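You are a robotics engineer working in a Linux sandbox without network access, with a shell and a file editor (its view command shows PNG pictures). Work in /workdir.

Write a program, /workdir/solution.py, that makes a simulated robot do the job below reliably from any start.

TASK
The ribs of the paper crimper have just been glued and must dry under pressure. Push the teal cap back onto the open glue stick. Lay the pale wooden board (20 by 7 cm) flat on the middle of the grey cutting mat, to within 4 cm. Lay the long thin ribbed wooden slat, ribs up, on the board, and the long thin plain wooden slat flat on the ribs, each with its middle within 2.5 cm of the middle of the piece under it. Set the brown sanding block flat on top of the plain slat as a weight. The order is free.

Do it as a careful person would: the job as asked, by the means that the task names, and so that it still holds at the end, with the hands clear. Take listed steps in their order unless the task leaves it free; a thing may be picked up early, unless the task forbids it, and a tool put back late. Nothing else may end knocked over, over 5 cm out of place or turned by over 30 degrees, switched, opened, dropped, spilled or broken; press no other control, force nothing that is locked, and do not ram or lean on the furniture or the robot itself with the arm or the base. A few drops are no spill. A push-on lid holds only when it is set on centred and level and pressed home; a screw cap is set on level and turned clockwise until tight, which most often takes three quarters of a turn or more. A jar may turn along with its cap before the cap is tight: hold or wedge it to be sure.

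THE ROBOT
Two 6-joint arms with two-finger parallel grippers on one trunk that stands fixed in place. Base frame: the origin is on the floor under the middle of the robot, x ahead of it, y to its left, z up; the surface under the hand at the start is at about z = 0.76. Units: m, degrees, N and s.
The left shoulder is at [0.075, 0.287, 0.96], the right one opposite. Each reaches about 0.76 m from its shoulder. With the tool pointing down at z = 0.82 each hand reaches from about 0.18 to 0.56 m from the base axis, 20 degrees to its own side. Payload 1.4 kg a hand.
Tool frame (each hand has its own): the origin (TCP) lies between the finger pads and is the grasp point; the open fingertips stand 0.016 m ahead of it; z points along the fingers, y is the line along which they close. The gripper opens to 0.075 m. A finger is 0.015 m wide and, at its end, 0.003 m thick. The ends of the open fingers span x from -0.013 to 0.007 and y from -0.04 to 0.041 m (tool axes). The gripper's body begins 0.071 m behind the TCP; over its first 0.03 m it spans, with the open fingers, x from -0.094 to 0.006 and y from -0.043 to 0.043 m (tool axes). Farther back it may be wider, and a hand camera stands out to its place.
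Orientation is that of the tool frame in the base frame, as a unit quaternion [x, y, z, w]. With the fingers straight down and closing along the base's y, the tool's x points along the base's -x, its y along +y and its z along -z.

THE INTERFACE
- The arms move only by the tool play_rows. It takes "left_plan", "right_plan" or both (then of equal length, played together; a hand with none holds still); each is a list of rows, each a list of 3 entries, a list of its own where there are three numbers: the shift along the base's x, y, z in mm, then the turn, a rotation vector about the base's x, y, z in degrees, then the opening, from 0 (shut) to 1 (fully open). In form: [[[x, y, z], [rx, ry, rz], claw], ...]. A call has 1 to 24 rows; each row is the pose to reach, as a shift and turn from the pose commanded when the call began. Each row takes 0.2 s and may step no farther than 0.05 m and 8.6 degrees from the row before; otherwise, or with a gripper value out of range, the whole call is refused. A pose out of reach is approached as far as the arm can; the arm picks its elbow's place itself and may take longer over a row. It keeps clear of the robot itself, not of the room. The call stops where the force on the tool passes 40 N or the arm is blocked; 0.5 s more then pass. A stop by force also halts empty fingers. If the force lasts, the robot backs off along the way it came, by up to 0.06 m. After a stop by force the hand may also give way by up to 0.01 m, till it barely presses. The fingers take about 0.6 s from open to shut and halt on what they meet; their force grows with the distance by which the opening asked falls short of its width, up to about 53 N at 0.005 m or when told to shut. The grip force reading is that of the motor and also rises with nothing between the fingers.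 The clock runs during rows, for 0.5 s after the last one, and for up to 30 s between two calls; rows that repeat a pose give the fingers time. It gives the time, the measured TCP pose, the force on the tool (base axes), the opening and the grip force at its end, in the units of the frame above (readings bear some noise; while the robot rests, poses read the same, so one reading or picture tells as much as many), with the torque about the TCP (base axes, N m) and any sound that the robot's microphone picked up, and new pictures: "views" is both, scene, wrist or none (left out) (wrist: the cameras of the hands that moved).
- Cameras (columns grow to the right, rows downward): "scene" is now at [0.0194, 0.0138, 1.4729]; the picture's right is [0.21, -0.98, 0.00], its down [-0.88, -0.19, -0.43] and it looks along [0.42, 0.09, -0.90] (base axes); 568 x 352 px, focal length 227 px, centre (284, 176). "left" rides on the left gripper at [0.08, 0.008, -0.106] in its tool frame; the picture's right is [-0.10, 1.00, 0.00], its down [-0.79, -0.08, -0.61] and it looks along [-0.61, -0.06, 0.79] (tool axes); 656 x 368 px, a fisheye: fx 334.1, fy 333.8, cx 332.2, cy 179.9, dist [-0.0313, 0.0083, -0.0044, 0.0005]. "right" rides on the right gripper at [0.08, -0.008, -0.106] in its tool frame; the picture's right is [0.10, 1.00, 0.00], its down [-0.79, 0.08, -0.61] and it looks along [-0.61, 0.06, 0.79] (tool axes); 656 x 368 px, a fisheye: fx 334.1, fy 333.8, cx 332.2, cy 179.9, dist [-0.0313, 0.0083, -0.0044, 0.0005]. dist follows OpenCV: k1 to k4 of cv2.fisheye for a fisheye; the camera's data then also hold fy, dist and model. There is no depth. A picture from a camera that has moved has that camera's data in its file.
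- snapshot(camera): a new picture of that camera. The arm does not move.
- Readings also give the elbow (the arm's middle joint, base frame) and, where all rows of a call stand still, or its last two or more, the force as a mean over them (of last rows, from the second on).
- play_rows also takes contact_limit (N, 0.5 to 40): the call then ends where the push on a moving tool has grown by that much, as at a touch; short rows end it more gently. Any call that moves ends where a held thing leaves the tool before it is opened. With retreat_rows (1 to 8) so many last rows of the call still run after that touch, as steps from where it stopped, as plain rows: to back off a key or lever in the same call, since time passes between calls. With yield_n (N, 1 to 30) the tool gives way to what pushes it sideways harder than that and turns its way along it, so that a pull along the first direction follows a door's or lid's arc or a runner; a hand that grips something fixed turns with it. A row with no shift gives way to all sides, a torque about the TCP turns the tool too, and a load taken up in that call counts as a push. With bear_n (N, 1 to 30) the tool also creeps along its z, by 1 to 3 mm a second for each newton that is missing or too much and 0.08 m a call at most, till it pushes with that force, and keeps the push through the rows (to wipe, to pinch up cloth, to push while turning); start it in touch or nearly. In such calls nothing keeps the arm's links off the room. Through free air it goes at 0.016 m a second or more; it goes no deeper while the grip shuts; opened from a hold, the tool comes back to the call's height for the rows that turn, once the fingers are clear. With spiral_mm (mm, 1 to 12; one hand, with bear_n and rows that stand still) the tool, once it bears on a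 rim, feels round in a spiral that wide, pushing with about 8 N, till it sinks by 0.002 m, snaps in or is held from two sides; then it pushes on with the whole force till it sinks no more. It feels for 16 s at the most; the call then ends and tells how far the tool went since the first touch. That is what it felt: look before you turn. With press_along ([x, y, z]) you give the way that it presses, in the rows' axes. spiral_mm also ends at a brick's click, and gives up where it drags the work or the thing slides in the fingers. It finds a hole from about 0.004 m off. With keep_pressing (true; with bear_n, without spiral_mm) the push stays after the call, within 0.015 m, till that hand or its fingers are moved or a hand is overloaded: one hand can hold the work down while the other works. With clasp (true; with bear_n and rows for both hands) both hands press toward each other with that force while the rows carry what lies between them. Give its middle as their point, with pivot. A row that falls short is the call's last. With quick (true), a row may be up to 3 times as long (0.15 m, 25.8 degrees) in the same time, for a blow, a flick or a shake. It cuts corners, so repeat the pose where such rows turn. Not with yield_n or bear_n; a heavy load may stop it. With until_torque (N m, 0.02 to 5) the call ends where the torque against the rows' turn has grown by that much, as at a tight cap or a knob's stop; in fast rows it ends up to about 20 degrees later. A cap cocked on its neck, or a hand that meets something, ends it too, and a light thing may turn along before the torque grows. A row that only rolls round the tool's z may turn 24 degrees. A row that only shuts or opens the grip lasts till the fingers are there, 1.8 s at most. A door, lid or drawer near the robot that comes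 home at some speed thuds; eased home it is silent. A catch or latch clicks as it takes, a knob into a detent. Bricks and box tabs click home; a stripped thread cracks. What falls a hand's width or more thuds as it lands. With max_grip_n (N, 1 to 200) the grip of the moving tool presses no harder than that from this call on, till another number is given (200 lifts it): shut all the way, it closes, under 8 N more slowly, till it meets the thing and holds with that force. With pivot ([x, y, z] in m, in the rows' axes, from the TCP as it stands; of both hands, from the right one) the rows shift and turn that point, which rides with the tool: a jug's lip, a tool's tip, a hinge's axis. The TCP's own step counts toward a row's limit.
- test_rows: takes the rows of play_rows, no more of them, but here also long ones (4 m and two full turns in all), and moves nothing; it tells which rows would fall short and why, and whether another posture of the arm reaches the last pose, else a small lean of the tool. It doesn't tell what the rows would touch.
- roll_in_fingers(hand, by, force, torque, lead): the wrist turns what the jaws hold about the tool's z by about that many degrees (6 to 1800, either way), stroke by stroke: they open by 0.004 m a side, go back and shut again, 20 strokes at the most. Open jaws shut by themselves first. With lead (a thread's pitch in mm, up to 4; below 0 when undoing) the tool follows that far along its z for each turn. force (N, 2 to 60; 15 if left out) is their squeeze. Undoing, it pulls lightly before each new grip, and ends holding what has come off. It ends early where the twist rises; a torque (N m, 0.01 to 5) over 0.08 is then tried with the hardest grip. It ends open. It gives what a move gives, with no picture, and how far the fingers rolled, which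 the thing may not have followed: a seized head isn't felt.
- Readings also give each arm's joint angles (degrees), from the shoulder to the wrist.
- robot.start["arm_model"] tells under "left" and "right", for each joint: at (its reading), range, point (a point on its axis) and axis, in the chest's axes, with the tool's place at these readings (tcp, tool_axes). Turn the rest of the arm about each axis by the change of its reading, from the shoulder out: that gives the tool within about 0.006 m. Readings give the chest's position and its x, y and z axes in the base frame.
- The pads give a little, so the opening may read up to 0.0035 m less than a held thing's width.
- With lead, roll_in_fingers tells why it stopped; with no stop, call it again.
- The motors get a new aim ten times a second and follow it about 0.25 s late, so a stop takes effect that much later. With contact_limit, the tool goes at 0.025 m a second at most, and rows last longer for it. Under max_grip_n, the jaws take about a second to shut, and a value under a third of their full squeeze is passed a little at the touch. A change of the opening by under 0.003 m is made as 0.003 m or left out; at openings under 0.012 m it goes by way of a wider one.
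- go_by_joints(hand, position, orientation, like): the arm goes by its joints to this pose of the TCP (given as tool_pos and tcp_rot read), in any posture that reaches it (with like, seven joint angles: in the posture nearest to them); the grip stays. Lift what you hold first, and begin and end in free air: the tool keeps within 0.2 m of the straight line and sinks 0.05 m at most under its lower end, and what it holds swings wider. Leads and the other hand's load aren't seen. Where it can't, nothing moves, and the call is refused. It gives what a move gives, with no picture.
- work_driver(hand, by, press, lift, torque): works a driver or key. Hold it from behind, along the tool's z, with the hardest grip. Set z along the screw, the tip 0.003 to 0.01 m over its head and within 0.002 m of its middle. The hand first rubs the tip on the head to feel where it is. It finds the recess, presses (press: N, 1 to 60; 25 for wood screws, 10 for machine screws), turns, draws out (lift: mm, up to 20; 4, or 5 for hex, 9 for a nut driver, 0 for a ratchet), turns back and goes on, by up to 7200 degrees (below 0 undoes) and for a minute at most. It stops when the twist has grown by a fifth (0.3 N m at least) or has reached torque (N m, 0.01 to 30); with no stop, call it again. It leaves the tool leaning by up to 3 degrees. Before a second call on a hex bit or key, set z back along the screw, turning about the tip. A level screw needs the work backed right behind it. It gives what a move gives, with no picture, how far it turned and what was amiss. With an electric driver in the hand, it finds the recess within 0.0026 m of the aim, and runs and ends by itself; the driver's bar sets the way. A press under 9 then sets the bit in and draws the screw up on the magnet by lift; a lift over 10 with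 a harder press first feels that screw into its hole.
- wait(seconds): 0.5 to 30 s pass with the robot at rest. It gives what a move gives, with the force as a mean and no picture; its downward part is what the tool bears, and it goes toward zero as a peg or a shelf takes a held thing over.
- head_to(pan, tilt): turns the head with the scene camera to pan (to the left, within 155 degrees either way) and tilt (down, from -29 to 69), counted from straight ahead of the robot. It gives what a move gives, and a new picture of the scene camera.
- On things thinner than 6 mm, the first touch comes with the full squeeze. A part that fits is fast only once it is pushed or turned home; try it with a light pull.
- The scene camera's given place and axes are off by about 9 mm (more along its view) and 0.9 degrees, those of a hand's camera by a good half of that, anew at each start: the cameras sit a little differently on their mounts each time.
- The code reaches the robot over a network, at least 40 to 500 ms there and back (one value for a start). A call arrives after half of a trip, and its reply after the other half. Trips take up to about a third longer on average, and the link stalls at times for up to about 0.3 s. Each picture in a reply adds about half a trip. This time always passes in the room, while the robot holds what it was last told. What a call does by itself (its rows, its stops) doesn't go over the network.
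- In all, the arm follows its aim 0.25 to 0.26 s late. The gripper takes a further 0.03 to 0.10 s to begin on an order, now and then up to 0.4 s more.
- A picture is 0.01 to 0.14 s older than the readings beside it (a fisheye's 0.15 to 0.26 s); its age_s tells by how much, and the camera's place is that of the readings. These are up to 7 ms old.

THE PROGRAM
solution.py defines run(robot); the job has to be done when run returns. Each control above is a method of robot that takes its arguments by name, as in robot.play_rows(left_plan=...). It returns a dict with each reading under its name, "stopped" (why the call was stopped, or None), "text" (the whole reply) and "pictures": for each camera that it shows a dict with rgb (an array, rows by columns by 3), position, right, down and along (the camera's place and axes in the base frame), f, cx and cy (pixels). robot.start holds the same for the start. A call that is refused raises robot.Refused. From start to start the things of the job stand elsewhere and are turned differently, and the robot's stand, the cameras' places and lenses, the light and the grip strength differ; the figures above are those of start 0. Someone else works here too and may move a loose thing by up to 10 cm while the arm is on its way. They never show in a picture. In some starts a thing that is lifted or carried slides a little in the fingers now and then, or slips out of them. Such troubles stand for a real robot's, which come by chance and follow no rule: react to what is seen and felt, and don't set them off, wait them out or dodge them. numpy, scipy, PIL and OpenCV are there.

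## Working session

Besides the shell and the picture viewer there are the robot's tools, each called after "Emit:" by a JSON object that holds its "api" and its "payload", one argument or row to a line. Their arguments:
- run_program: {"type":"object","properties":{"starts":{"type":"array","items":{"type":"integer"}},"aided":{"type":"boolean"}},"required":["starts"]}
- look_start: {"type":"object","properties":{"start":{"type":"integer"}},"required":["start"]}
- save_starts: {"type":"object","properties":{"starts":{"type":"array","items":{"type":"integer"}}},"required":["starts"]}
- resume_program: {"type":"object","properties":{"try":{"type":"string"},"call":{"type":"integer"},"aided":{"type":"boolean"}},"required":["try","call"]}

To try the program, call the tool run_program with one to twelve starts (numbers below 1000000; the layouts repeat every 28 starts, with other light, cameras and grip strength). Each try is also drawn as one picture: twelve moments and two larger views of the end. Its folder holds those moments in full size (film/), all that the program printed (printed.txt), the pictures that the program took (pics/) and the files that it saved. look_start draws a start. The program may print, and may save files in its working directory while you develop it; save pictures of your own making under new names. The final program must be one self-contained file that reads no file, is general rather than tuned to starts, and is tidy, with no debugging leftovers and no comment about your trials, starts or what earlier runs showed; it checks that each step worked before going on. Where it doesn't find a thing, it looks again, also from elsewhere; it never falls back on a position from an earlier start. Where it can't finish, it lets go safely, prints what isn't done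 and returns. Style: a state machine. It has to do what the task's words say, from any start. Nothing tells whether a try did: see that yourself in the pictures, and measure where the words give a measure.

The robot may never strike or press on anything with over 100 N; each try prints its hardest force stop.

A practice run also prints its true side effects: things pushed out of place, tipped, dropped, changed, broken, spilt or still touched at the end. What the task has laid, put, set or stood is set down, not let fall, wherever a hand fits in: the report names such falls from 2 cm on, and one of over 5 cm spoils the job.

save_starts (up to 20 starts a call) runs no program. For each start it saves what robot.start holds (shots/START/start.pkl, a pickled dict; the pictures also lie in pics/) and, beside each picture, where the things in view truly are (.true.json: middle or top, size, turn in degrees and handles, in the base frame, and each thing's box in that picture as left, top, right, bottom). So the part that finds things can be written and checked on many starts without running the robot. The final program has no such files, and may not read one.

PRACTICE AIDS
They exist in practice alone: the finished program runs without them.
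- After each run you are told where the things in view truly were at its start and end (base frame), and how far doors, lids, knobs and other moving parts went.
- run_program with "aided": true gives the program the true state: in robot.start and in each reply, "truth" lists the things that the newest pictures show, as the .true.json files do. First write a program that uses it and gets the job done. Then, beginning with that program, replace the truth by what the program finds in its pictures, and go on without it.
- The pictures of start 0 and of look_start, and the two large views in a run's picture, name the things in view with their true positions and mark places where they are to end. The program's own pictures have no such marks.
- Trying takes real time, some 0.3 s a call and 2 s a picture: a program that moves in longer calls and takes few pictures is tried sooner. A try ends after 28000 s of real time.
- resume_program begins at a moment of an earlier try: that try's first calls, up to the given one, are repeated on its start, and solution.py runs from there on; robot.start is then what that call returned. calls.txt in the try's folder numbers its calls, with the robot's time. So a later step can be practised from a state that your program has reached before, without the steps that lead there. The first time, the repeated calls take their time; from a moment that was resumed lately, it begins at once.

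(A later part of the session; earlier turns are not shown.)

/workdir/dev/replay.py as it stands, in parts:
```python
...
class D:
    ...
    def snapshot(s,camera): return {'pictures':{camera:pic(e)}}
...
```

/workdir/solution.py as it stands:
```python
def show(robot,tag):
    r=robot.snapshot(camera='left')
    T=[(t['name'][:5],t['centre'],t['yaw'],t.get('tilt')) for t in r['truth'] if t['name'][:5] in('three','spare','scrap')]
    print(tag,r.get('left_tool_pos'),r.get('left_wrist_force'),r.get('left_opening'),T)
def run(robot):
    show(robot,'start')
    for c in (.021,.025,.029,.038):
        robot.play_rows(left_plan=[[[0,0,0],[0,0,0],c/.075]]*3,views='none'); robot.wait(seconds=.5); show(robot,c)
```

```bash
cd /workdir && cat src/e_planning.py
```

```text
# ---------------------------------------------------------------- planning

HOVER = 0.04
SAFE_HEIGHT = 0.875
CARRY_GAP = 0.022
LEG_LENGTH = 0.13
CAP_TILT = 15
TILTS = (0, 8, 14, 20, 25, 30, 35, 40, 45)
PAD_MIDDLE = np.array([-0.001, 0, 0.01])
TIP_CORNERS = np.array([[7.1, 1.7, 12.9], [5.0, 0, 15.7], [-6.4, 0, 16.1]]) / 1000
TIP_SKIN = 0.0014
TIP_CLEARANCE = 0.002
BOARD_TOLERANCE = 0.036
STICK_LEEWAY = 0.037
OVERHANG_ROOM = 0.025
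MOST_SWING = 8
DETOUR_COST = 6.0
CLIMB_COST = 4.0


class Trouble(Exception):
    """A step did not work."""


@dataclass
class Body:
    """Points in the tool's frame, each with the room that it needs, and how far it sinks if a held thing slips."""

    points: np.ndarray
    margins: np.ndarray
    sags: np.ndarray = 0.0

    @staticmethod
    def of_hand(opening):
        z = np.array([16, 8, 0, -10, -20, -32, -45, -58, -70])
        back, thick = np.interp(-z, (-16, 23, 70), (-7, -36, -72)), np.interp(-z, (-16, 14, 58), (3, 7, 24))
        finger = np.concatenate([np.stack([7 + k * (back - 7), thick, z], 1) for k in (0, 0.5, 1)]) / 1000
        fingers = np.r_[on_finger(finger, 1, opening), on_finger(finger, -1, opening)]
        housing = combinations(np.linspace(-0.094, 0.01, 5), np.linspace(-0.046, 0.046, 5), (-0.071, -0.105))
        camera = np.array([[0.05, 0, -0.125], [0.086, 0, -0.113]])
        return Body(np.r_[fingers, housing, camera],
                    np.r_[0.0055 - 0.08 * fingers[:, 2], np.full(len(housing), 0.014), 0.03, 0.032])

    def carrying(self, thing, held):
        cloud = held.apply(thing.cloud)
        return Body(np.r_[self.points, cloud], np.r_[self.margins, np.full(len(cloud), 0.01)],
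                    np.r_[0 * self.margins, 0.5 * norm(cloud - PAD_MIDDLE)])


def tips_below(axes, opening):
    """How far the fingertips reach under the TCP."""
    tips = np.r_[on_finger(TIP_CORNERS, 1, opening), on_finger(TIP_CORNERS, -1, opening)]
    return TIP_SKIN - (axes[..., 2, :] @ tips.T).min(-1)


def ways_to_hold(thing, leaning):
    """Tool poses in the thing's frame, and how awkward each is."""
    reach = max(thing.length / 2 - (0.013 if thing.width < 0.03 else 0.035), 0)
    offsets = np.linspace(-reach, reach, 1 + 2 * round(reach / 0.015))
    yaws = np.arange(-180, 180, 15) if thing.round else (0, 180)
    steepest = np.degrees(np.arcsin(min((thing.height - 0.003) / thing.width, 0.33))) if leaning else 0
    yaw, tilt, lean, offset = combinations(yaws, TILTS, np.unique(steepest * np.linspace(-1, 1, 7)), offsets).T
    axes = tool_axes(yaw, tilt, lean)
    places = offset[:, None] * X - axes @ PAD_MIDDLE
    places[:, 2] = np.where(lean == 0, thing.tips_at, 0.001) + tips_below(axes, thing.opening)
    droop = offset / (0.08 if thing.width < 0.03 else 0.2 * thing.length)
    return Pose(places, axes), droop ** 2 + ((tilt - 14) / 20) ** 2 + (lean / 8) ** 2


def rate(arm, tools, body, obstacles):
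    """Cost of coming down to each tool pose; infinite where the arm or the hand doesn't get there."""
    spare = np.minimum(arm.joints_for(tools)[1], arm.joints_for(tools.shifted(HOVER * Z))[1])
    cost = np.full(spare.shape, np.inf)
    within = spare > 2
    points = tools[within].apply(body.points)
    room = np.full(points.shape[:-1], 1.0)
    for obstacle in [*obstacles, arm.platform()]:
        room = np.minimum(room, np.maximum(obstacle.gap(points), points[..., 2] - obstacle.top))
    room = (room - body.margins).min(-1)
    cost[within] = np.where(room > 0, (4 / spare[within]) ** 2 + 2 * np.maximum(1 - room / 0.012, 0), np.inf)
    return cost


def in_the_way(thing, others):
    return [other for other in others if other.name != thing.name and other.top > thing.bottom + 0.0025]


@dataclass
class Transfer:
    """Which arm takes which thing how, and where it puts it."""

    arm: Arm
    thing: Thing
    grasp: Pose
    target: Pose
    cost: float

    @property
    def body(self):
        return Body.of_hand(self.thing.width).carrying(self.thing, self.grasp.inverse())

    def dearer(self, more):
        return replace(self, cost=self.cost + more)


def cheapest_first(transfers):
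    return sorted(transfers, key=lambda transfer: transfer.cost)


class Picks:
    """The ways in which the arms can take a thing where it lies; with no pose, anywhere."""

    def __init__(self, arms, thing, others, leaning=False):
        self.thing, self.hand = thing, Body.of_hand(thing.opening)
        grasps, awkward = ways_to_hold(thing, leaning)
        self.options = []
        for arm in arms:
            cost = awkward
            if thing.pose is not None:
                cost = cost + rate(arm, thing.pose @ grasps, self.hand, in_the_way(thing, others))
            if np.isfinite(cost).any():
                self.options.append((arm, grasps[np.isfinite(cost)], cost[np.isfinite(cost)]))

    def to(self, target, others, least_gap=0.01):
        """The transfers to the target, cheapest first."""
        placed = self.thing.at(target)
        obstacles = in_the_way(placed, others)
        if any(placed.gap_to(obstacle) < least_gap for obstacle in obstacles):
            return []
        transfers = []
        for (arm, grasps, cost), flip in itertools.product(self.options, (0,) if placed.round else (0, 180)):
            pose = target.turned(Z, flip)
            cost = cost + rate(arm, pose @ grasps, self.hand, obstacles)
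            transfers += [Transfer(arm, self.thing, grasps[k], pose, cost[k]) for k in np.argsort(cost)[:3] if cost[k] < np.inf]
        return cheapest_first(transfers)

    def cost_to(self, target, others):
        return min((transfer.cost for transfer in self.to(target, others)), default=np.inf)


def capping_transfers(arms, cap, stick, others):
    """Transfers of the cap to its seat; the cap's own turn is free."""
    picks, transfers = Picks(arms, cap, others), []
    seats = Pose(stick.pose.p + SEAT * Z, turn(Z, np.arange(-180, 180, 15)))
    for arm, grasps, costs in picks.options:
        for k in np.argsort(costs)[:60]:
            tools = seats @ grasps[k]
            tipped = seats @ tipped_cap(grasps[k], CAP_TILT) @ grasps[k]
            cost = costs[k] + sum(rate(arm, poses, picks.hand, []) for poses in (tools, tools.shifted(-0.05 * Z), tipped))
            cost += (wrap(tool_angles(grasps[k].R)[0] + seats.yaw - bearing(stick.pose.p - arm.base)) / 25) ** 2
            if cost.min() < np.inf:
                transfers.append(Transfer(arm, cap, grasps[k], seats[cost.argmin()], cost.min()))
    return cheapest_first(transfers)


def tipped_cap(grasp, degrees):
    """The cap's own turn about the middle of its rim when the hand is tilted farther."""
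    return Pose(np.zeros(3), turn(grasp.R[:, 1], -degrees))


def stack_on(board_pose):
    """The four pieces as they are to lie."""
    bottoms = np.cumsum([0] + [thing.height for thing in STACK])
    return [thing.at(board_pose.shifted(bottom * Z)) for thing, bottom in zip(STACK, bottoms)]


def lane(board_pose):
    """The room that the stack needs."""
    return replace(BOARD, length=RIBBED.length + 0.01, width=BOARD.width + 0.03, pose=board_pose)


def stick_spots(mat, stick, home, board, loose):
    """Where the glue stick might stand while the stack is built, with the cost of taking it there and home."""
    along, across = board.R[:, 0], board.R[:, 1] * np.sign((home - board.p) @ board.R[:, 1])
    cramped = (max(0.016 - lane(board).gap(home + STICK_LEEWAY * across), 0) / 0.003) ** 2
    spots = [(cramped, stick)]
    shifts = [(1, STICK_LEEWAY * across)] + [(2, 0.12 * across + ahead * along) for ahead in (0, -0.07, 0.07)]
    for transfers, shift in shifts:
        standing = stick.at(Pose(home + shift, stick.pose.R))
        if on_mat(mat, standing.pose.p, 0.015) and all(standing.gap_to(thing) > 0.01 for thing in loose):
            spots.append((cramped + transfers * DETOUR_COST, standing))
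    return spots[:3]


def plan_layout(arms, mat, scene, level, stick_home):
    """Where the board is to lie and where the glue stick is to stand, so that all that is left can be stacked."""
    stick = scene[STICK.name]
    boards = [(0.0, scene[BOARD.name].pose, level)] if level else []
    if level < 2:
        shifts = [np.zeros(3), *(radius * heading(angle) for radius in (0.014, 0.026) for angle in range(0, 360, 45))]
        boards += [(DETOUR_COST * level + (norm(shift) / 0.022) ** 2 + (yaw / 60) ** 2, Pose(mat.p + shift, turn(Z, yaw)), 0)
                   for shift in shifts for yaw in range(-90, 90, 10)]
    layouts = []
    for cost, board, done in boards:
        cost += DETOUR_COST / 2 * sum(lane(board).gap_to(scene[thing.name]) < 0 for thing in STACK[max(done, 1):])
        layouts += [(cost + more, board, done, standing)
                    for more, standing in stick_spots(mat, stick, stick_home, board, [scene[thing.name] for thing in STACK])]
    direct = [Picks(arms, scene[thing.name], [stick]) for thing in STACK]
    regrasped = [Picks(arms, thing, []) for thing in STACK]
    least = [min([DETOUR_COST] + [cost.min() for _, _, cost in picks.options]) for picks in direct]
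    rated, bound = [], np.inf
    for cost, board, done, standing in sorted(layouts, key=lambda layout: layout[0]):
        cost, obstacle, moves = cost + sum(least[done:]), [replace(standing, length=0.031, width=0.031)], []
        for k, placed in list(enumerate(stack_on(board)))[done:]:
            if cost < bound:
                transfers = direct[k].to(placed.pose, obstacle)
                step = transfers[0].cost if transfers else np.inf
                if step > DETOUR_COST + least[k]:
                    step = min(step, DETOUR_COST + least[k] + regrasped[k].cost_to(placed.pose, obstacle))
                cost += step - least[k]
                moves += transfers[:1]
        if cost < bound:
            rated.append((cost, board, standing, moves))
            bound = min(bound, cost + CLIMB_COST)
    best, best_cost = None, np.inf
    for cost, board, standing, moves in sorted(rated, key=lambda layout: layout[0])[:30]:
        for move in moves:
            if cost < best_cost and climbs(move, standing, mat):
                cost += CLIMB_COST
        if cost < best_cost:
            best, best_cost = (board, standing), cost
    if best is None:
        raise Trouble("there is no way to build the stack")
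    return best


def climbs(transfer, stick, mat):
    """Whether the thing would have to be carried over the glue stick."""
    way, cost = whole_route(transfer, [stick], mat)
    return cost == np.inf or (way @ transfer.grasp.inverse()).p[:, 2].max() > MAT_TOP + 0.07


def homing_transfers(arms, stick, home, others):
    """Transfers that take the glue stick back to where it stood, or as near as there is room."""
    picks, transfers = Picks(arms, stick, others), []
    for radius, angle in [(0, 0), *combinations((0.02, 0.03, STICK_LEEWAY, 0.042), range(0, 360, 15))]:
        standing = stick.at(Pose(home + radius * heading(angle), stick.pose.R))
        gap = min(standing.gap_to(other) for other in in_the_way(standing, others))
        cost = (radius / 0.02) ** 2 + max(0.015 - gap, 0) / 0.003
        transfers += [transfer.dearer(cost) for transfer in picks.to(standing.pose, others, 0.004)[:1]]
    return cheapest_first(transfers)


def parking_transfers(arms, mat, thing, others, board):
    """Transfers to free spots on the mat from which the thing can go onto the stack later."""
    final = next(placed for placed in stack_on(board) if placed.name == thing.name)
    stick = [other for other in others if other.name == STICK.name]
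    picks = Picks(arms, thing, others, leaning=True)
    spots = []
    for x, y, yaw in combinations(*(np.arange(0.04 - half, half - 0.03, 0.03) for half in MAT_HALF), range(0, 180, 15)):
        spot = mat @ level_pose(x, y, 0, yaw)
        spots.append((apart(spot, thing.pose) / 0.15 + abs(wrap(spot.yaw - thing.pose.yaw, 180)) / 90, thing.at(spot)))
    neighbours = [other for other in others if other.name != thing.name] + ([] if thing.name == BOARD.name else [lane(board)])
    transfers, tried = [], 0
    for effort, parked in sorted(spots, key=lambda spot: spot[0]):
        overhang = (abs(mat.inverse().apply(parked.pose.apply(parked.corners))[:, :2]) - MAT_HALF).max()
        if overhang > thing.length / 8 or any(parked.gap_to(other) < 0.02 for other in neighbours):
            continue
        there = picks.to(parked.pose, others)
        onward = Picks(arms, parked, others).cost_to(final.pose, stick) if there else np.inf
        transfers += [transfer.dearer(effort + min(onward, 50)) for transfer in there[:1]]
        tried += 1 if onward == np.inf else 8
        if tried > 400:
            break
    return cheapest_first(transfers)


def route(arm, start, goal, body, obstacles, floor, mat):
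    """A low, short and free way between two tool poses, by one point between; with its cost.

    The poses begin and end straight over `start` and `goal`, as high as is needed there.
    """
    first, last = (np.r_[pose.p, tool_angles(pose.R)] for pose in (start, goal))
    for end in (first, last):
        facing = bearing(end[:3] - arm.base)
        end[3] = facing + wrap(end[3] - facing)
    asides = [np.zeros(3), *(radius * heading(angle) for radius in (0.06, 0.12, 0.19) for angle in range(0, 360, 45))]
    vias = (first + last) / 2 + np.array([[*aside, yaw, tilt, 0] for aside in asides
                                          for yaw, tilt in ((0, 0), (25, 0), (-25, 0), (50, 0), (-50, 0), (0, 12))])[:, None]
    u = np.linspace(0, 1, 16)[:, None]
    ways = np.concatenate([first + u * (vias - first), vias + u[1:] * (last - vias)], 1)
    poses = Pose(ways[..., :3], tool_axes(*np.moveaxis(ways[..., 3:], -1, 0)))
    points = poses.apply(body.points)
    travel = np.cumsum(norm(np.diff(points, axis=1, prepend=points[:, :1])).max(-1), 1)
    margins = body.margins + np.minimum(0.3 * np.minimum(travel, travel[:, -1:] - travel), 0.012)[..., None]
    needed = np.full(margins.shape, floor)
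    for obstacle in [*obstacles, arm.platform()]:
        over = obstacle.top + np.maximum(CARRY_GAP, body.margins) + body.sags * (obstacle.name == STICK.name)
        needed = np.where(obstacle.gap(points) < margins, np.maximum(needed, over), needed)
    heights = poses.p[..., 2] + np.maximum(needed - points[..., 2], 0).max(-1)
    ramps = 1.5 * np.maximum(abs(travel[:, :, None] - travel[:, None]) - 0.015, 0)
    heights = (heights[:, None] - ramps).max(-1)
    heights = np.minimum(np.maximum.accumulate(heights, 1), np.maximum.accumulate(heights[:, ::-1], 1)[:, ::-1])
    poses = Pose(np.dstack([poses.p[..., :2], heights]), poses.R)
    costs = 30 * (heights - ways[..., 2]).max(1) + 3 * travel[:, -1] + (vias[:, 0, 4] - vias[0, 0, 4]) / 30
    if mat is not None:
        costs += 10 * np.maximum(abs(mat.inverse().apply(points)[..., :2]) - MAT_HALF, 0).max((2, 3)).mean(1)
    spare = arm.joints_for(poses)[1]
    at_start = arm.joints_for(start)[1]
    costs[spare.min(1) < min(0.5, at_start - 0.8 * abs(at_start))] = np.inf
    return poses[costs.argmin()], costs.min()


def carrying_route(transfer, start, goal, others, mat):
    obstacles = [other for other in others if other.name != transfer.thing.name]
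    return route(transfer.arm, start, goal, transfer.body, obstacles, MAT_TOP + CARRY_GAP, mat)


def drawing_out(transfer, others):
    """The level shift that takes the thing from under the platform, which overhangs the table."""
    thing, arm = transfer.thing, transfer.arm
    along = thing.pose.R[:, 0] * np.sign(thing.pose.R[0, 0])
    shifts = np.array([distance * way for distance in np.arange(0, 0.15, 0.01) for way in (along, unit(along + X), X)])
    poses = thing.pose.shifted(shifts)[:]
    clear = arm.platform().gap(poses.apply(thing.corners)).min(-1) > OVERHANG_ROOM
    if not clear[0]:
        clear &= rate(arm, poses @ transfer.grasp, transfer.body, in_the_way(thing, others)) < np.inf
    return shifts[clear.argmax()]


def whole_route(transfer, others, mat):
    start = transfer.thing.pose.shifted(drawing_out(transfer, others))
    return carrying_route(transfer, start @ transfer.grasp, transfer.target @ transfer.grasp, others, mat)


def legs(start, way, thing):
    """The way in stretches after each of which the thing in the hand is worth another look."""
    steps = way.minus(Pose(np.r_[[start.p], way.p[:-1]], np.r_[[start.R], way.R[:-1]]))
    travel = np.cumsum(norm(steps[:, :3]) + np.radians(norm(steps[:, 3:])) * thing.length / 4)
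    leg = (0.999 * travel / (travel[-1] + 1e-9) * np.ceil(travel[-1] / LEG_LENGTH)).astype(int)
    return [way[leg == k] for k in np.unique(leg)]


def easiest(transfers, others, mat):
    """The transfer that is best with its way counted in; None if none has a way."""
    best, best_cost = None, np.inf
    for k, transfer in enumerate(transfers[:16]):
        if best is None or (k < 6 and transfer.cost < best_cost - 2):
            cost = transfer.cost + whole_route(transfer, others, mat)[1]
            if cost < best_cost:
                best, best_cost = transfer, cost
    return best


def viewpoint(arm, point, yaw):
    """A pose high over all things from which the hand's camera sees the point well; None if there is none."""
    to_face = wrap(bearing(point - arm.base) - yaw)
    turned, tilt, distance = combinations((0, 0.5, 1), range(0, 41, 5), np.arange(0.24, 0.5, 0.02)).T
    axes = tool_axes(yaw + turned * to_face, tilt)
    sight = arm.mount.R @ turn(X, 13) @ Z
    poses = Pose(point - rotate(axes, arm.mount.p + distance[:, None] * sight), axes)
    fits = (arm.joints_for(poses)[1] > 4) & (poses.p[:, 2] > SAFE_HEIGHT + 0.02)
    costs = np.where(fits, distance / 0.04 + tilt / 20 + turned * abs(to_face) / 30, np.inf)
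    return poses[costs.argmin()] if fits.any() else None


def lookouts(mat):
    """Points for the hands to look at: the two sides of the mat, its middle, and all round it."""
    rings = ((0.12, (0, 180)), (0.03, (0, 180)), (0.24, range(0, 360, 45)))
    return [mat.apply(radius * heading(angle)) for radius, angles in rings for angle in angles]


def seated_grasp(thing, tool, planned):
    """The tool's pose in the thing's frame once the shut pads have squared and centred the thing."""
    measured = thing.pose.inverse() @ tool
    yaw, _, lean = tool_angles(planned.R)
    axes = tool_axes(yaw, tool_angles(measured.R)[1], lean)
    across = heading(yaw + 90)
    return Pose(measured.p - across * (across @ (measured.p + axes @ PAD_MIDDLE)), axes)


def swing(thing, grasp, first):
    """How far a flat thing has turned between the pads since it was first grasped."""
    return 0.0 if thing.round else to_rotvec(first.R.T @ grasp.R)[1]


def unswung(thing, grasp, first):
    """The grasp that a thing which has swung comes back to as it lands on a bare top."""
    pads = Pose(PAD_MIDDLE, np.eye(3))
    return grasp @ pads.turned(Y, -swing(thing, grasp, first)) @ pads.inverse()


def displacement(before, after):
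    """How far the ends of a thing have moved."""
    askew = 0 if before.round else norm(np.cross(before.pose.R[:, 0], after.pose.R[:, 0]))
    return norm(before.pose.p - after.pose.p) + askew * before.length / 2


def stacked(scene, mat):
    """How many pieces lie as they should, from the board up."""
    if BOARD.name not in scene or apart(scene[BOARD.name].pose, mat) > BOARD_TOLERANCE or scene[BOARD.name].bottom > MAT_TOP + 0.001:
        return 0
    for level, (aside, askew) in enumerate(((0.012, 10), (0.005, 2.5), (0.0065, 15)), 1):
        if STACK[level].name not in scene:
            return level
        offset = place_on(scene, level).inverse() @ scene[STACK[level].name].pose
        if (abs(offset.p) > (0.016, aside, 0.001)).any() or abs(wrap(offset.yaw, 180)) > askew:
            return level
    return len(STACK)


def place_on(scene, level):
    """Where the piece of this level belongs, on the pieces as they lie."""
    under = scene[STACK[level - 1].name]
    place = under.pose.shifted(under.height * Z)
    if STACK[level] is BLOCK:
        across = place.R[:, 1]
        place = place.shifted(0.6 * across * (across @ (scene[RIBBED.name].pose.p - place.p)))
    return place
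```

```bash
cd /workdir && cat mk_dev.sh mk_final.sh dev/summ.sh dev/o.sh dev/tracer.py; ls runs 2>/dev/null | tail -5; ls
```

```text
cd /workdir; cat src/*.py dev/tracer.py > solution.py; python3 -m py_compile solution.py
cd /workdir; cat src/*.py > solution.py; python3 -m py_compile solution.py
for r in runs/$1_*; do echo "$r: $(grep -c '^==' $r/out.txt) transfers; $(grep 'disturbed\|^!!' $r/out.txt | tr -s ' ' | cut -c1-110 | tr '\n' ';') maxj $(grep -o ' j[0-9.]*' $r/out.txt | tail -n +5 | tr -d ' j' | sort -n | tail -2 | tr '\n' ' ') doubts $(grep -c "\['" $r/out.txt)"; done
# o.sh run from to : lines of out.txt
sed -n "${2:-1},${3:-9999}p" /workdir/runs/$1/out.txt | sed 's/  */ /g; s/array(//g' | cut -c1-230


# ======================= development only
import pickle,time
np.set_printoptions(precision=3,suppress=True,linewidth=200)
NAMES={'scrap board':BOARD,'three-rib crimper slat':RIBBED,'spare slat':PLAIN,'sanding block':BLOCK,'glue stick':STICK,'glue stick cap':CAP}
OUT=open('out.txt','w'); LOG=[]; STATE=['']; TRUTH={}; LASTPIC={}; JOB=[]; CLOCK=[0,0]
def say(*a): print(*a,file=OUT,flush=True)
class Spy:
    def __init__(s,robot):
        s.r=robot; s.start=robot.start; s.Refused=robot.Refused; s.note(robot.start)
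    def note(s,r):
        s.fresh=[t['name'] for t in r.get('truth') or [] if 'centre' in t and 'size' in t]
        TRUTH.update({t['name']:t for t in r.get('truth') or [] if 'centre' in t and 'size' in t})
        LASTPIC.update(r.get('pictures') or {}); CLOCK[0]=r.get('time_s',CLOCK[0])
    def __getattr__(s,n):
        def call(**k):
            CLOCK[1]+=1; r=getattr(s.r,n)(**k); s.note(r); return r
        return call
def _true(name,S):
    k=next(k for k,v in NAMES.items() if v.name==name)
    if k not in TRUTH or 'cutting mat' not in TRUTH: return None
    t,m=TRUTH[k],TRUTH['cutting mat']; tm=level_pose(*m['centre'][:2],MAT_TOP,m['yaw'])
    return S.mat@level_pose(0,0,0,round((tm.yaw-S.mat.yaw)/180)*180)@tm.inverse()@level_pose(*t['centre'],t['yaw']),t.get('tilt',0)
def _err(th,S):
    r=_true(th.name,S)
    if r is None: return None
    c=th.pose.apply([0,0,(.089 if th.name==STICK.name else th.height)/2]); ax=np.eye(3) if th.round else r[0].R
    return np.r_[(c-r[0].p)@ax*1e3,0 if th.round else wrap(th.pose.yaw-r[0].yaw,180),r[1]]
def _wrap():
    for st in State:
        n=st.name.lower()
        if hasattr(Job,n):
            def w(self,f=getattr(Job,n),n=n):
                STATE[0]=n; t0=time.time(); JOB[:]=[self]
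                try: r=f(self)
                except Exception as e: say('!!',n,repr(e),'call',CLOCK[1]); raise
                if n=='decide' and r is State.APPROACH:
                    t=self.transfer; a=tool_angles(t.grasp.R)
                    say(f'== {t.thing.name} {t.arm.name} tilt {a[1]:.0f} lean {a[2]:.0f} off {t.grasp.p[0]*np.cos(np.radians(a[0]))*1e3:.0f} cost {t.cost:.1f}',t.thing.pose.p,'%.0f'%t.thing.pose.yaw,'->',t.target.p,'%.0f'%t.target.yaw,'%.0fs'%(time.time()-t0),'t=%.0f call %d'%tuple(CLOCK))
                if n=='approach' and r is State.DECIDE: say('   disturbed',[(t.name,round(displacement(t,self.scene[t.name])*1e3)) for t in self.moved()])
                if n=='set_down':
                    t=self.transfer; g=self.place_pose(); a=t.arm.pose
                    if t.thing.slat: say('   touch',((a.p-g.p)@turn(Z,tool_angles(g.R)[0])*1e3).round(1),'tips %.1f'%((a.p[2]-tips_below(a.R,.02)-t.target.p[2])*1e3),'F',t.arm.force)
                if n=='release':
                    t=self.transfer; e=_err(t.thing.at(t.target),self.sight)
                    if e is not None: say('   placed (target-true)',e.round(1))
                return r
            setattr(Job,n,w)
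    def entry(S,cam,view,held,arm):
        pic=dict(LASTPIC[cam]); pic['rgb']=cv2.imencode('.png',np.asarray(pic['rgb'],np.uint8))[1].tobytes()
        e=dict(tag=STATE[0],cam=cam,pic=pic,T=dict(TRUTH),pose=(view.pose.p,view.pose.R),capped=S.capped,mat=(S.mat.p,S.mat.R),call=CLOCK[1],
               scene={n:(t.pose.p,t.pose.R) for n,t in S.scene.items()},doubted=set(S.doubted),hidden=np.packbits(view.hidden>.5),whites=dict(S.whites),held=None)
        if arm:
            c=arm.camera_in_tool(); e.update(tool=(arm.pose.p,arm.pose.R),mount=(c.p,c.R),opening=arm.opening,joints=arm.joints)
            if held: g=JOB[0].transfer.grasp; e['held']=(held.name,g.p,g.R); e['exact']=True
        LOG.append(e); return len(LOG)-1
    NOTE=['']
    f3=Arm.learn
    def learn(self,view,mat,things):
        p0=self.pose; f=f3(self,view,mat,things); j=self.pose.minus(p0)
        NOTE[0]=f'{f.agreeing}/{f.expected} j{norm(j[:3])*1e3:.1f}'; return f
    Arm.learn=learn
    f4=Sight.hand_view
    def hv(self,arm,held=None):
        v=f4(self,arm,held); v.k=entry(self,arm.name,v,held,arm); v.cam=arm.name
        if not arm.calibrated: say('   look',v.k,arm.name[0],'uncalibrated',NOTE[0])
        return v
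    Sight.hand_view=hv
    f6=Sight.place_head
    def ph(self,view):
        ok=f6(self,view); NOTE[0]=''
        if self.mat is not None: view.k=entry(self,'scene',view,None,None); view.cam='scene'
        if not ok: say('   head not placed')
        return ok
    Sight.place_head=ph
    f5=Sight.update
    def up(self,view,held=None):
        before=dict(self.scene); f5(self,view,held); o=[]; j=JOB[0]
        for n,t in self.scene.items():
            if held and n==held.name: t=held
            elif n in before and displacement(before[n],t)>.006: o.append(f'~{n[:6]}{displacement(before[n],t)*1e3:.0f}')
            e=_err(t,self); cur=j.transfer and j.transfer.thing.name==n
            if e is not None and (cur or (abs(e)>[10,6,3.5,3,3]).any()): o.append(f'{"*" if cur else ""}{n[:6]}{e.round(1 if cur else 0)}')
        if held: o.append('op%.1f'%(j.transfer.arm.opening*1e3))
        say('   look',view.k,view.cam[0],STATE[0][:5],NOTE[0],*o,self.missing() or '')
    Sight.update=up
    f0=Driver.touch_down
    def td(self,arm,goal,deepest):
        r=f0(self,arm,goal,deepest); say('   touch',((arm.pose.p-goal.p)@turn(Z,tool_angles(goal.R)[0])*1e3).round(1),'aim depth %.1f'%((arm.true_pose(arm.aim).p[2]-goal.p[2])*1e3),'F',arm.force); return r
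    Driver.touch_down=td
    f2=Driver.press
    def pr(self,arm,pose,more):
        f2(self,arm,pose,more); say('   press',((arm.pose.p-pose.p)@turn(Z,tool_angles(pose.R)[0])*1e3).round(1),(arm.aim-arm.joints).round(1)[1:4],'F',arm.force)
    Driver.press=pr
    f1=Driver.read
    def rd(self,reply):
        f1(self,reply)
        if reply.get('heard') or reply.get('stopped'): say('   HEARD/STOP',STATE[0],reply.get('heard'),reply.get('stopped'),reply['time_s'],[a.force for a in self.arms],[a.opening for a in self.arms])
    Driver.read=rd
_wrap()
def run(robot):
    try: Job(Spy(robot)).run()
    finally: pickle.dump(LOG,open('log.pkl','wb')); say('end t=%.0f call %d'%tuple(CLOCK))
028_start110
028_start111
028_start112
028_start113
029_start108
__pycache__
dev
ik.py
kin.py
mk_dev.sh
mk_final.sh
mk_truth.sh
mont.py
old
pics
runs
shots
solution.py
src
start0
summ.py
```

```bash
cd /workdir && grep -n '^==\|touch\|!!' runs/028_start108/out.txt | sed 's/  */ /g' | cut -c1-200 | head -30; sed -n 150,172p runs/028_start108/calls.txt | cut -c1-260; cat solution.py | head -40
```

```text
8:== cap right tilt 20 lean 0 off -3 cost 0.2 [ 0.266 -0.024 0.762] -45 -> [0.307 0.07 0.832] -90 4s t=52 call 16
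16: touch [1.3 0.7 1.3] aim depth -9.7 F [-1.1 -1.6 2.7]
24:== board right tilt 14 lean 0 off 29 cost 1.8 [ 0.456 -0.107 0.762] -86 -> [0.45 0.002 0.762] -160 38s t=136 call 64
31: touch [ 0.4 -0.5 -0.3] aim depth -5.9 F [-1.7 -1.1 1.3]
35:== ribbed slat right tilt 20 lean 0 off -19 cost 0.2 [ 0.585 -0.196 0.76 ] -135 -> [0.45 0.002 0.774] -160 7s t=191 call 96
38: touch [-0.7 -0.9 -0.4] aim depth -10.6 F [-2.6 -1. 2.8]
44: touch [-0.5 -0.5 3.2] tips 2.2 F [-0.7 0. 0.9]
48:== plain slat left tilt 14 lean 0 off -3 cost 0.1 [0.382 0.228 0.76 ] 45 -> [0.449 0.003 0.779] 20 13s t=245 call 131
51: touch [-1.2 0.9 0.4] aim depth -7.7 F [-0.8 0.3 5.6]
57: touch [ 1.3 -1.3 -2.1] tips 0.1 F [ 3.7 -4.6 1.4]
61:== plain slat right tilt 14 lean 0 off -3 cost 0.7 [ 0.442 -0.001 0.779] 18 -> [ 0.48 -0.08 0.762] 15 9s t=314 call 171
64:!! grasp Trouble('the plain slat is not held: the fingers are 0 mm apart') call 184
66:!! decide Trouble('there is no way to move the plain slat') call 190
68:!! decide Trouble('there is no way to move the plain slat') call 191
70:!! decide Trouble('there is no way to move the plain slat') call 192
72:!! decide Trouble('there is no way to move the plain slat') call 193
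74:!! decide Trouble('there is no way to move the plain slat') call 194
76:!! decide Trouble('there is no way to move the plain slat') call 195
78:!! decide Trouble('there is no way to move the plain slat') call 196
80:!! decide Trouble('there is no way to move the plain slat') call 197
82:!! decide Trouble('there is no way to move the plain slat') call 198
84:!! decide Trouble('there is no way to move the plain slat') call 199
86:!! decide Trouble('there is no way to move the plain slat') call 200
88:!! decide Trouble('there is no way to move the plain slat') call 201
90:!! decide Trouble('there is no way to move the plain slat') call 202
92:!! decide Trouble('there is no way to move the plain slat') call 203
150 288.1 s play_rows
151 289.2 s wait
152 289.4 s snapshot
153 292.6 s play_rows
154 293.8 s wait
155 293.9 s snapshot
156 295.6 s play_rows
157 296.7 s wait
158 296.8 s snapshot
159 299.0 s play_rows
160 300.2 s play_rows
161 301.4 s play_rows
162 302.6 s play_rows
163 304.0 s play_rows
164 305.4 s play_rows
165 307.6 s play_rows
166 308.7 s wait
167 308.8 s snapshot
168 311.8 s play_rows
169 313.1 s play_rows
170 314.2 s wait
171 314.3 s snapshot
172 321.5 s play_rows
def show(robot,tag):
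    r=robot.snapshot(camera='left')
    T=[(t['name'][:5],t['centre'],t['yaw'],t.get('tilt')) for t in r['truth'] if t['name'][:5] in('three','spare','scrap')]
    print(tag,r.get('left_tool_pos'),r.get('left_wrist_force'),r.get('left_opening'),T)
def run(robot):
    show(robot,'start')
    for c in (.021,.025,.029,.038):
        robot.play_rows(left_plan=[[[0,0,0],[0,0,0],c/.075]]*3,views='none'); robot.wait(seconds=.5); show(robot,c)
```

```bash
cd /workdir && cat src/d_arm.py
```

```text
# ---------------------------------------------------------------- arms and hands

UPPER_ARM, FOREARM, WRIST, HAND, CRANK, SHOULDER = 0.264, np.array([0.245, 0.0, 0.06]), 0.074, 0.1663, 0.044, 0.02
MOVING_JOINTS = [0, 1, 3, 4, 5, 6]
JOINT_LAG = np.array([0.2, 0.62, 0.5, 0.55, 0.35, 0.4])
JOINT_STIFFNESS = np.array([80, 80, 80, 12, 10, 10])
STRAIGHT_ELBOW, FOLDED_ELBOW = 14, 146
HAND_WEIGHT_AT = np.array([-0.04, 0, -0.1])
FULL_OPENING = 0.075
# Outline of a finger as its hand's camera sees it: x, distance outside the pad, z.
FINGER_OUTLINE = np.array([[8.3, 23.5, -57.5], [7.6, 6.1, -14.2], [7.1, 1.7, 12.9],
                           [5.0, 0, 15.7], [-6.4, 0, 16.1], [-36.1, 0, -23.0]]) / 1000
FINGER_ROOT = np.array([[9, 0, -70], [9, 30, -70], [-72, 0, -70], [-72, 30, -70]]) / 1000
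FINGERTIP = np.array([0.0, 0.0, 0.014])


def on_finger(points, side, opening):
    return (points + [0, opening / 2, 0]) * [1, side, 1]


class Arm:
    """An arm's kinematics, with the errors of its readings learnt from pictures of the mat.

    The learnt state: joint offsets (6), give under weight (6), shift of the base (3), turn of
    the camera about the fingertips (3), and a small pose error (6) that only holds nearby.
    """

    SPREAD = np.r_[1.5, 2.5, 2.5, 3.5, 2, 3, 1e-3, 1, 1.5, 2, 2, 1e-3, [0.015] * 3, [0.25] * 3, [6e-4] * 3, [0.1] * 3]
    USUAL = np.r_[np.zeros(6), 0, 1.4, 1.5, 3.0, 5.0, 0, np.zeros(12)]
    NEARBY = slice(18, 24)

    def __init__(self, name, start):
        model = start["arm_model"][name]
        self.name, self.side = name, 1 if name == "left" else -1
        self.base = np.array(start["chest position"]) + [*model["point"][0][:2], model["point"][1][2]]
        self.limits = np.array(model["range"])[MOVING_JOINTS]
        self.limits[2, 1] = FOLDED_ELBOW
        self.state, self.covariance = self.USUAL.copy(), np.diag(self.SPREAD ** 2)
        self.joints = None
        self.read(start)
        self.aim, self.claw = self.joints, 1.0
        self.mount = self.forward(self.joints).inverse() @ View(start["pictures"][name]).pose
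        self.mount_information = np.diag(1 / np.array([0.004] * 3 + [0.35] * 3) ** 2)
        self.mount_information[:3, :3] -= 0.88 / 0.004 ** 2 * np.outer(self.mount.R[:, 2], self.mount.R[:, 2])
        self.finger_fits = 0
        self.calibrated = False

    def read(self, reply):
        rotation = Rotation.from_quat(reply[f"{self.name}_tcp_rot"]).as_matrix()
        joints = self.inverse(Pose(np.array(reply[f"{self.name}_tool_pos"]), rotation))
        told = np.array(reply[f"{self.name}_joint angles"])[MOVING_JOINTS]
        if abs(joints - told).max() > 1:
            joints = told
        if self.joints is not None:
            self._forget(np.exp(-np.linalg.norm(joints - self.joints) / 25))
        self.joints = joints
        self.opening = reply[f"{self.name}_opening"]
        self.force = np.array(reply[f"{self.name}_wrist_force"])

    def _forget(self, kept):
        factor = np.ones(len(self.state))
        factor[self.NEARBY] = kept
        self.state = self.state * factor
        self.covariance = self.covariance * np.outer(factor, factor) + np.diag((1 - factor ** 2) * self.SPREAD ** 2)

    def chain(self, joints):
        """The tool's pose, and a point on each joint's axis with that axis."""
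        side = self.side
        links = [(np.zeros(3), -side * Z, 0), (SHOULDER * X, Y, 0), (UPPER_ARM * Z, Y, 90),
                 (FOREARM, Y, 0), (WRIST * X, side * Z, 90), (np.zeros(3), -side * X, 0)]
        p, R, points, axes = self.base, np.eye(3), [], []
        for k, (link, axis, zero) in enumerate(links):
            p, R = p + R @ link, R @ turn(axis, joints[..., k] - zero)
            points.append(p + np.zeros(R.shape[:-1]))
            axes.append(R @ axis)
        return Pose(p + R @ [HAND, 0, -CRANK], R @ turn(Y, 90)), np.stack(points, -2), np.stack(axes, -2)

    def forward(self, joints):
        return self.chain(joints)[0]

    def inverse(self, pose):
        """Joint angles for a pose; beyond its reach the elbow is straight."""
        wrist = pose.p - pose.R @ [CRANK, 0, HAND] - self.base
        facing = bearing(wrist)
        R = turn(Z, -facing) @ pose.R
        pitch = 90 - np.degrees(np.arctan2(R[..., 0, 2], -R[..., 2, 2]))
        yaw = np.degrees(np.arcsin(np.clip(R[..., 1, 2], -1, 1)))
        R = turn(Z, -yaw) @ turn(Y, -pitch) @ R
        roll = np.degrees(np.arctan2(R[..., 1, 0], -R[..., 2, 0]))
        out = norm(wrist[..., :2]) - SHOULDER - WRIST * np.cos(np.radians(pitch))
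        up = wrist[..., 2] + WRIST * np.sin(np.radians(pitch))
        forearm = norm(FOREARM)
        bend = np.arccos(np.clip((out ** 2 + up ** 2 - UPPER_ARM ** 2 - forearm ** 2) / (2 * UPPER_ARM * forearm), -1, 1))
        shoulder = np.degrees(np.arctan2(out, up) - np.arctan2(forearm * np.sin(bend), UPPER_ARM + forearm * np.cos(bend)))
        elbow = np.degrees(bend + np.arctan2(FOREARM[2], FOREARM[0]))
        return np.stack([-self.side * facing, shoulder, elbow, pitch + 90 - shoulder - elbow,
                         90 + self.side * yaw, -self.side * roll], -1)

    def _joint_errors(self, joints, state):
        tool, points, axes = self.chain(joints)
        lever = (tool.p + tool.R @ HAND_WEIGHT_AT)[..., None, :] - points
        return state[:6] + state[6:12] * np.cross(lever, axes)[..., 2]

    def true_pose(self, joints, state=None):
        state = self.state if state is None else state
        tool = self.forward(joints + self._joint_errors(joints, state))
        return tool.shifted(state[12:15]).nudged(state[self.NEARBY])

    @property
    def pose(self):
        return self.true_pose(self.joints)

    def joints_for(self, pose):
        """Joint readings that put the tool truly at this pose, and the degrees left to their limits.

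        An elbow that is nearly straight has little reach left to give, so its last degrees count less.
        """
        true = self.inverse(pose.nudged(-self.state[self.NEARBY]).shifted(-self.state[12:15]))
        joints = true - self._joint_errors(true - self.state[:6], self.state)
        spare = np.minimum(joints - self.limits[:, 0], self.limits[:, 1] - joints).min(-1)
        bend = np.minimum(true, joints)[..., 2] - STRAIGHT_ELBOW
        return joints, np.minimum(spare, bend * abs(bend) / 100)

    def platform(self):
        """The robot's platform where this arm's own guard, which goes by the readings, takes it to be."""
        near = Pose(np.array([0.24, 0.05 * self.side, 0.85]), tool_axes(-45 * self.side, 10))
        return PLATFORM.at(PLATFORM.pose.shifted(self.true_pose(self.inverse(near)).p - near.p))

    def camera_in_tool(self, state=None):
        twist = from_rotvec((self.state if state is None else state)[15:18])
        return Pose(FINGERTIP - twist @ FINGERTIP, twist) @ self.mount

    def camera_pose(self, state=None):
        return self.true_pose(self.joints, state) @ self.camera_in_tool(state)

    def fit_fingers(self, view):
        """Finds where the camera sits on the hand from the outline of the empty fingers."""
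        points, tangents, outward = [], [], []
        for side in (1, -1):
            corners = on_finger(FINGER_OUTLINE, side, self.opening)
            for a, b, count in zip(corners, corners[1:], (10, 12, 3, 6, 14)):
                points += [a + (b - a) * (k + 0.5) / count for k in range(count)]
                tangents += [unit(b - a)] * count
                outward += [side * unit(np.cross(a - self.mount.p, b - a))] * count
        points, tangents, outward = np.array(points), np.array(tangents), np.array(outward)

        def respond(scan):
            light = scan.read(view.light)
            return scan.rise(light) / 40 * (scan.at(light, -4) < 85)

        def marks_at(x, radius):
            normals = image_normals(view, points, tangents, outward, self.mount.nudged(x))[1]
            return Marks(lambda y: view.project(points, self.mount.nudged(y)), normals, respond, np.ones(len(points)))

        starts = [np.r_[depth * self.mount.R[:, 2], 0, 0, 0] for depth in ((0,) if self.finger_fits else (-0.02, -0.005, 0.01, 0.025))]
        fits = [fit_edges(view, marks_at, np.linalg.inv(self.mount_information), POSE_STEPS, start, noise=1.0) for start in starts]
        fit = max(fits, key=lambda fit: fit.support)
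        if fit.share > 0.5:
            self.mount = self.mount.nudged(fit.x)
            self.mount_information = self.mount_information + fit.information
            self.finger_fits += 1
        return fit

    def hide_hand(self, view):
        camera = self.camera_in_tool()
        for side in (1, -1):
            for part in (FINGER_OUTLINE[1:], np.r_[FINGER_OUTLINE[[0, 1, 5]], FINGER_ROOT]):
                view.hide(view.project(on_finger(part, side, self.opening), camera), 2)
        body = [(x, y, z) for x in (-0.094, 0.006) for y in (-0.06, 0.06) for z in (-0.06, -0.1)]
        view.hide(view.project(body, camera), 2)

    def learn(self, view, mat, things):
        """Sets the view's pose from the readings and the mat, and improves the arm's model by it."""
        view.pose = expected = self.camera_pose()
        slope = jacobian(lambda state: self.camera_pose(state).minus(expected), self.state, self.SPREAD * 1e-2)[1]
        best = None
        for doubt in (0.0, 0.015, 0.1) if self.calibrated else (0.0,):
            believed = self.covariance + doubt * np.diag(self.SPREAD ** 2)
            covariance = slope @ believed @ slope.T + np.diag(np.array([2e-4] * 3 + [0.04] * 3) ** 2)
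            fit = register(view, mat, 2 * covariance, things, search=not self.calibrated)
            sound = fit.agreeing >= (25 if self.calibrated and not doubt else 80) and fit.share > 0.75
            if sound and (best is None or fit.support > 1.08 * best[0].support):
                best = fit, believed, covariance
            if best and best[0].share > 0.94:
                break
        if best:
            fit, believed, covariance = best
            precision = np.linalg.inv(covariance)
            gain = believed @ slope.T @ precision
            self.state = self.state + gain @ fit.x
            self.covariance = believed - gain @ (covariance - np.linalg.inv(precision + fit.information / 2)) @ gain.T
            view.pose = expected.nudged(fit.x)
            self.calibrated = True
        return fit
```

```bash
cd /workdir && cat > solution.py <<'E'
def run(robot):
    s=robot.start
    print(s.get('left_tool_pos'),s.get('left_wrist_force'),s.get('left_opening'),s.get('left_joint angles'))
    r=robot.snapshot(camera='left')
    print([(t['name'][:5],t['centre'],t['yaw'],t.get('tilt')) for t in r['truth'] if t['name'][:5] in('three','spare','scrap')])
E
sed -n 48,60p runs/028_start108/out.txt | sed 's/  */ /g' | cut -c1-220
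```

```text
== plain slat left tilt 14 lean 0 off -3 cost 0.1 [0.382 0.228 0.76 ] 45 -> [0.449 0.003 0.779] 20 13s t=245 call 131
 look 33 l appro 210/212 j3.1 *plain [-0.6 0.7 -0.5 -0. 0. ] 
 look 34 l appro 95/95 j1.7 *plain [ 0.2 0.8 -0.5 -0.3 0. ] 
 touch [-1.2 0.9 0.4] aim depth -7.7 F [-0.8 0.3 5.6]
 look 35 l grasp 93/93 j1.1 *plain [ 0.4 -0.2 -1.8 -0.4 0. ] op18.2 
 look 36 l carry 108/113 j0.4 *plain [ 0.2 -0.1 -1.2 0.1 1. ] op18.2 
 look 37 l carry 170/171 j1.3 *plain [ 0.9 -0.3 -2.4 -0.4 1. ] op18.2 
 look 38 l carry 239/239 j1.6 *plain [ 0.8 0.6 -2.5 -0. 1. ] op18.2 
 look 39 l set_d 241/241 j1.5 *plain [ 1. 0.3 -2.3 0.4 0. ] op18.2 
 touch [ 1.3 -1.3 -2.1] tips 0.1 F [ 3.7 -4.6 1.4]
 look 40 l relea 242/251 j1.4 ~plain 15 *plain [-8.9 1.3 4.5 0.1 0. ] ~ribbed26 
 look 41 l relea 294/308 j1.6 *plain [-7.4 1.5 4.5 -0.1 0. ] 
 placed (target-true) [0.8 2.5 4.5 2.3 0. ]
```

Emit:
{"api": "resume_program", "payload": {
  "try": "028_start108",
  "call": 159,
  "aided": true
}}

```text
start 108: the program ran to its end; ended at 299 s after 1 calls; force stops 0; side effects: spare slat is still touched; picture: runs/030_start108/film.png
truly, at the start (base frame, m): glue stick middle [0.303, 0.073, 0.806], turned 106.0 degrees; scrap board middle [0.452, -0.104, 0.768], turned -86.0 degrees; cutting mat top [0.446, 0.019, 0.762], turned -45.0 degrees; three-rib crimper slat middle [0.581, -0.194, 0.762], turned 45.0 degrees; spare slat middle [0.38, 0.231, 0.762], turned 45.0 degrees; sanding block middle [0.431, 0.099, 0.777], turned -144.0 degrees; glue stick cap middle [0.262, -0.021, 0.774], turned -45.0 degrees; cutting mat middle [0.446, 0.019, 0.761], turned -45.0 degrees; pen button middle [0.576, -0.409, 0.767], slid to -0.0 (shut 0.0,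 open 0.005); ballpoint pen middle [0.63, -0.37, 0.768], turned -144.0 degrees
truly, at the end (base frame, m): glue stick middle [0.304, 0.073, 0.806], turned 106.0 degrees; scrap board middle [0.446, 0.005, 0.768], turned -160.0 degrees; cutting mat top [0.446, 0.019, 0.762], turned -45.0 degrees; three-rib crimper slat middle [0.445, 0.006, 0.777], turned 20.0 degrees; spare slat middle [0.442, 0.006, 0.782], turned 20.0 degrees; sanding block middle [0.431, 0.099, 0.777], turned -144.0 degrees; cutting mat middle [0.446, 0.019, 0.761], turned -45.0 degrees; glue stick cap middle [0.304, 0.073, 0.844], turned -91.0 degrees; ballpoint pen middle [0.63, -0.37, 0.768], turned -144.0 degrees; spring clamp middle [0.807, 0.27, 0.773], turned -131.0 degrees
truly, parts that move: pen button slides from 0 (shut) to 5 (open) mm: -0 at the start, -0 to -0 on the way, -0 at the end; spring clamp arm turns from 0 (shut) to 36 (open) degrees: -0 at the start, -0 to -0 on the way, -0 at the end; spring clamp arm turns from 0 (shut) to 36 (open) degrees: -0 at the start, -0 to -0 on the way, -0 at the end; spring clamp arm turns from 0 (shut) to 36 (open) degrees: -0 at the start, -0 to -0 on the way, -0 at the end
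[0.44, 0.0058, 0.7985] [-4.3, 1.9, 1.8] 0.0182 [36.4, 53.2, 0.0, 67.8, 51.5, 98.8, 57.3]
[('scrap', [0.446, 0.005, 0.768], -160.0, 0), ('three', [0.445, 0.006, 0.777], 20.0, 1), ('spare', [0.442, 0.006, 0.782], 20.0, 1)]
```

Emit:
{"api": "resume_program", "payload": {
  "try": "028_start108",
  "call": 161,
  "aided": true
}}

```text
start 108: the program ran to its end; ended at 302 s after 1 calls; force stops 0; side effects: crimper base is still touched; spare slat is still touched; picture: runs/031_start108/film.png
truly, at the start (base frame, m): glue stick middle [0.303, 0.073, 0.806], turned 106.0 degrees; scrap board middle [0.452, -0.104, 0.768], turned -86.0 degrees; cutting mat top [0.446, 0.019, 0.762], turned -45.0 degrees; three-rib crimper slat middle [0.581, -0.194, 0.762], turned 45.0 degrees; spare slat middle [0.38, 0.231, 0.762], turned 45.0 degrees; sanding block middle [0.431, 0.099, 0.777], turned -144.0 degrees; glue stick cap middle [0.262, -0.021, 0.774], turned -45.0 degrees; cutting mat middle [0.446, 0.019, 0.761], turned -45.0 degrees; pen button middle [0.576, -0.409, 0.767], slid to -0.0 (shut 0.0, open 0.005); ballpoint pen middle [0.63, -0.37, 0.768], turned -144.0 degrees
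truly, at the end (base frame, m): glue stick middle [0.304, 0.073, 0.806], turned 106.0 degrees; scrap board middle [0.446, 0.005, 0.768], turned -160.0 degrees; cutting mat top [0.446, 0.019, 0.762], turned -45.0 degrees; three-rib crimper slat middle [0.444, 0.014, 0.777], turned 15.0 degrees; spare slat middle [0.446, 0.004, 0.781], turned 20.0 degrees; sanding block middle [0.431, 0.099, 0.777], turned -144.0 degrees; cutting mat middle [0.446, 0.019, 0.761], turned -45.0 degrees; glue stick cap middle [0.304, 0.073, 0.844], turned -91.0 degrees; ballpoint pen middle [0.63, -0.37, 0.768], turned -144.0 degrees; spring clamp middle [0.807, 0.27, 0.773], turned -131.0 degrees
truly, parts that move: pen button slides from 0 (shut) to 5 (open) mm: -0 at the start, -0 to -0 on the way, -0 at the end
[0.4435, 0.0032, 0.7983] [2.8, -3.5, 2.0] 0.0182 [36.4, 53.9, 0.0, 66.6, 51.7, 98.8, 57.3]
[('scrap', [0.446, 0.005, 0.768], -160.0, 0), ('three', [0.444, 0.014, 0.777], 15.0, 0), ('spare', [0.446, 0.004, 0.781], 20.0, 0)]
```

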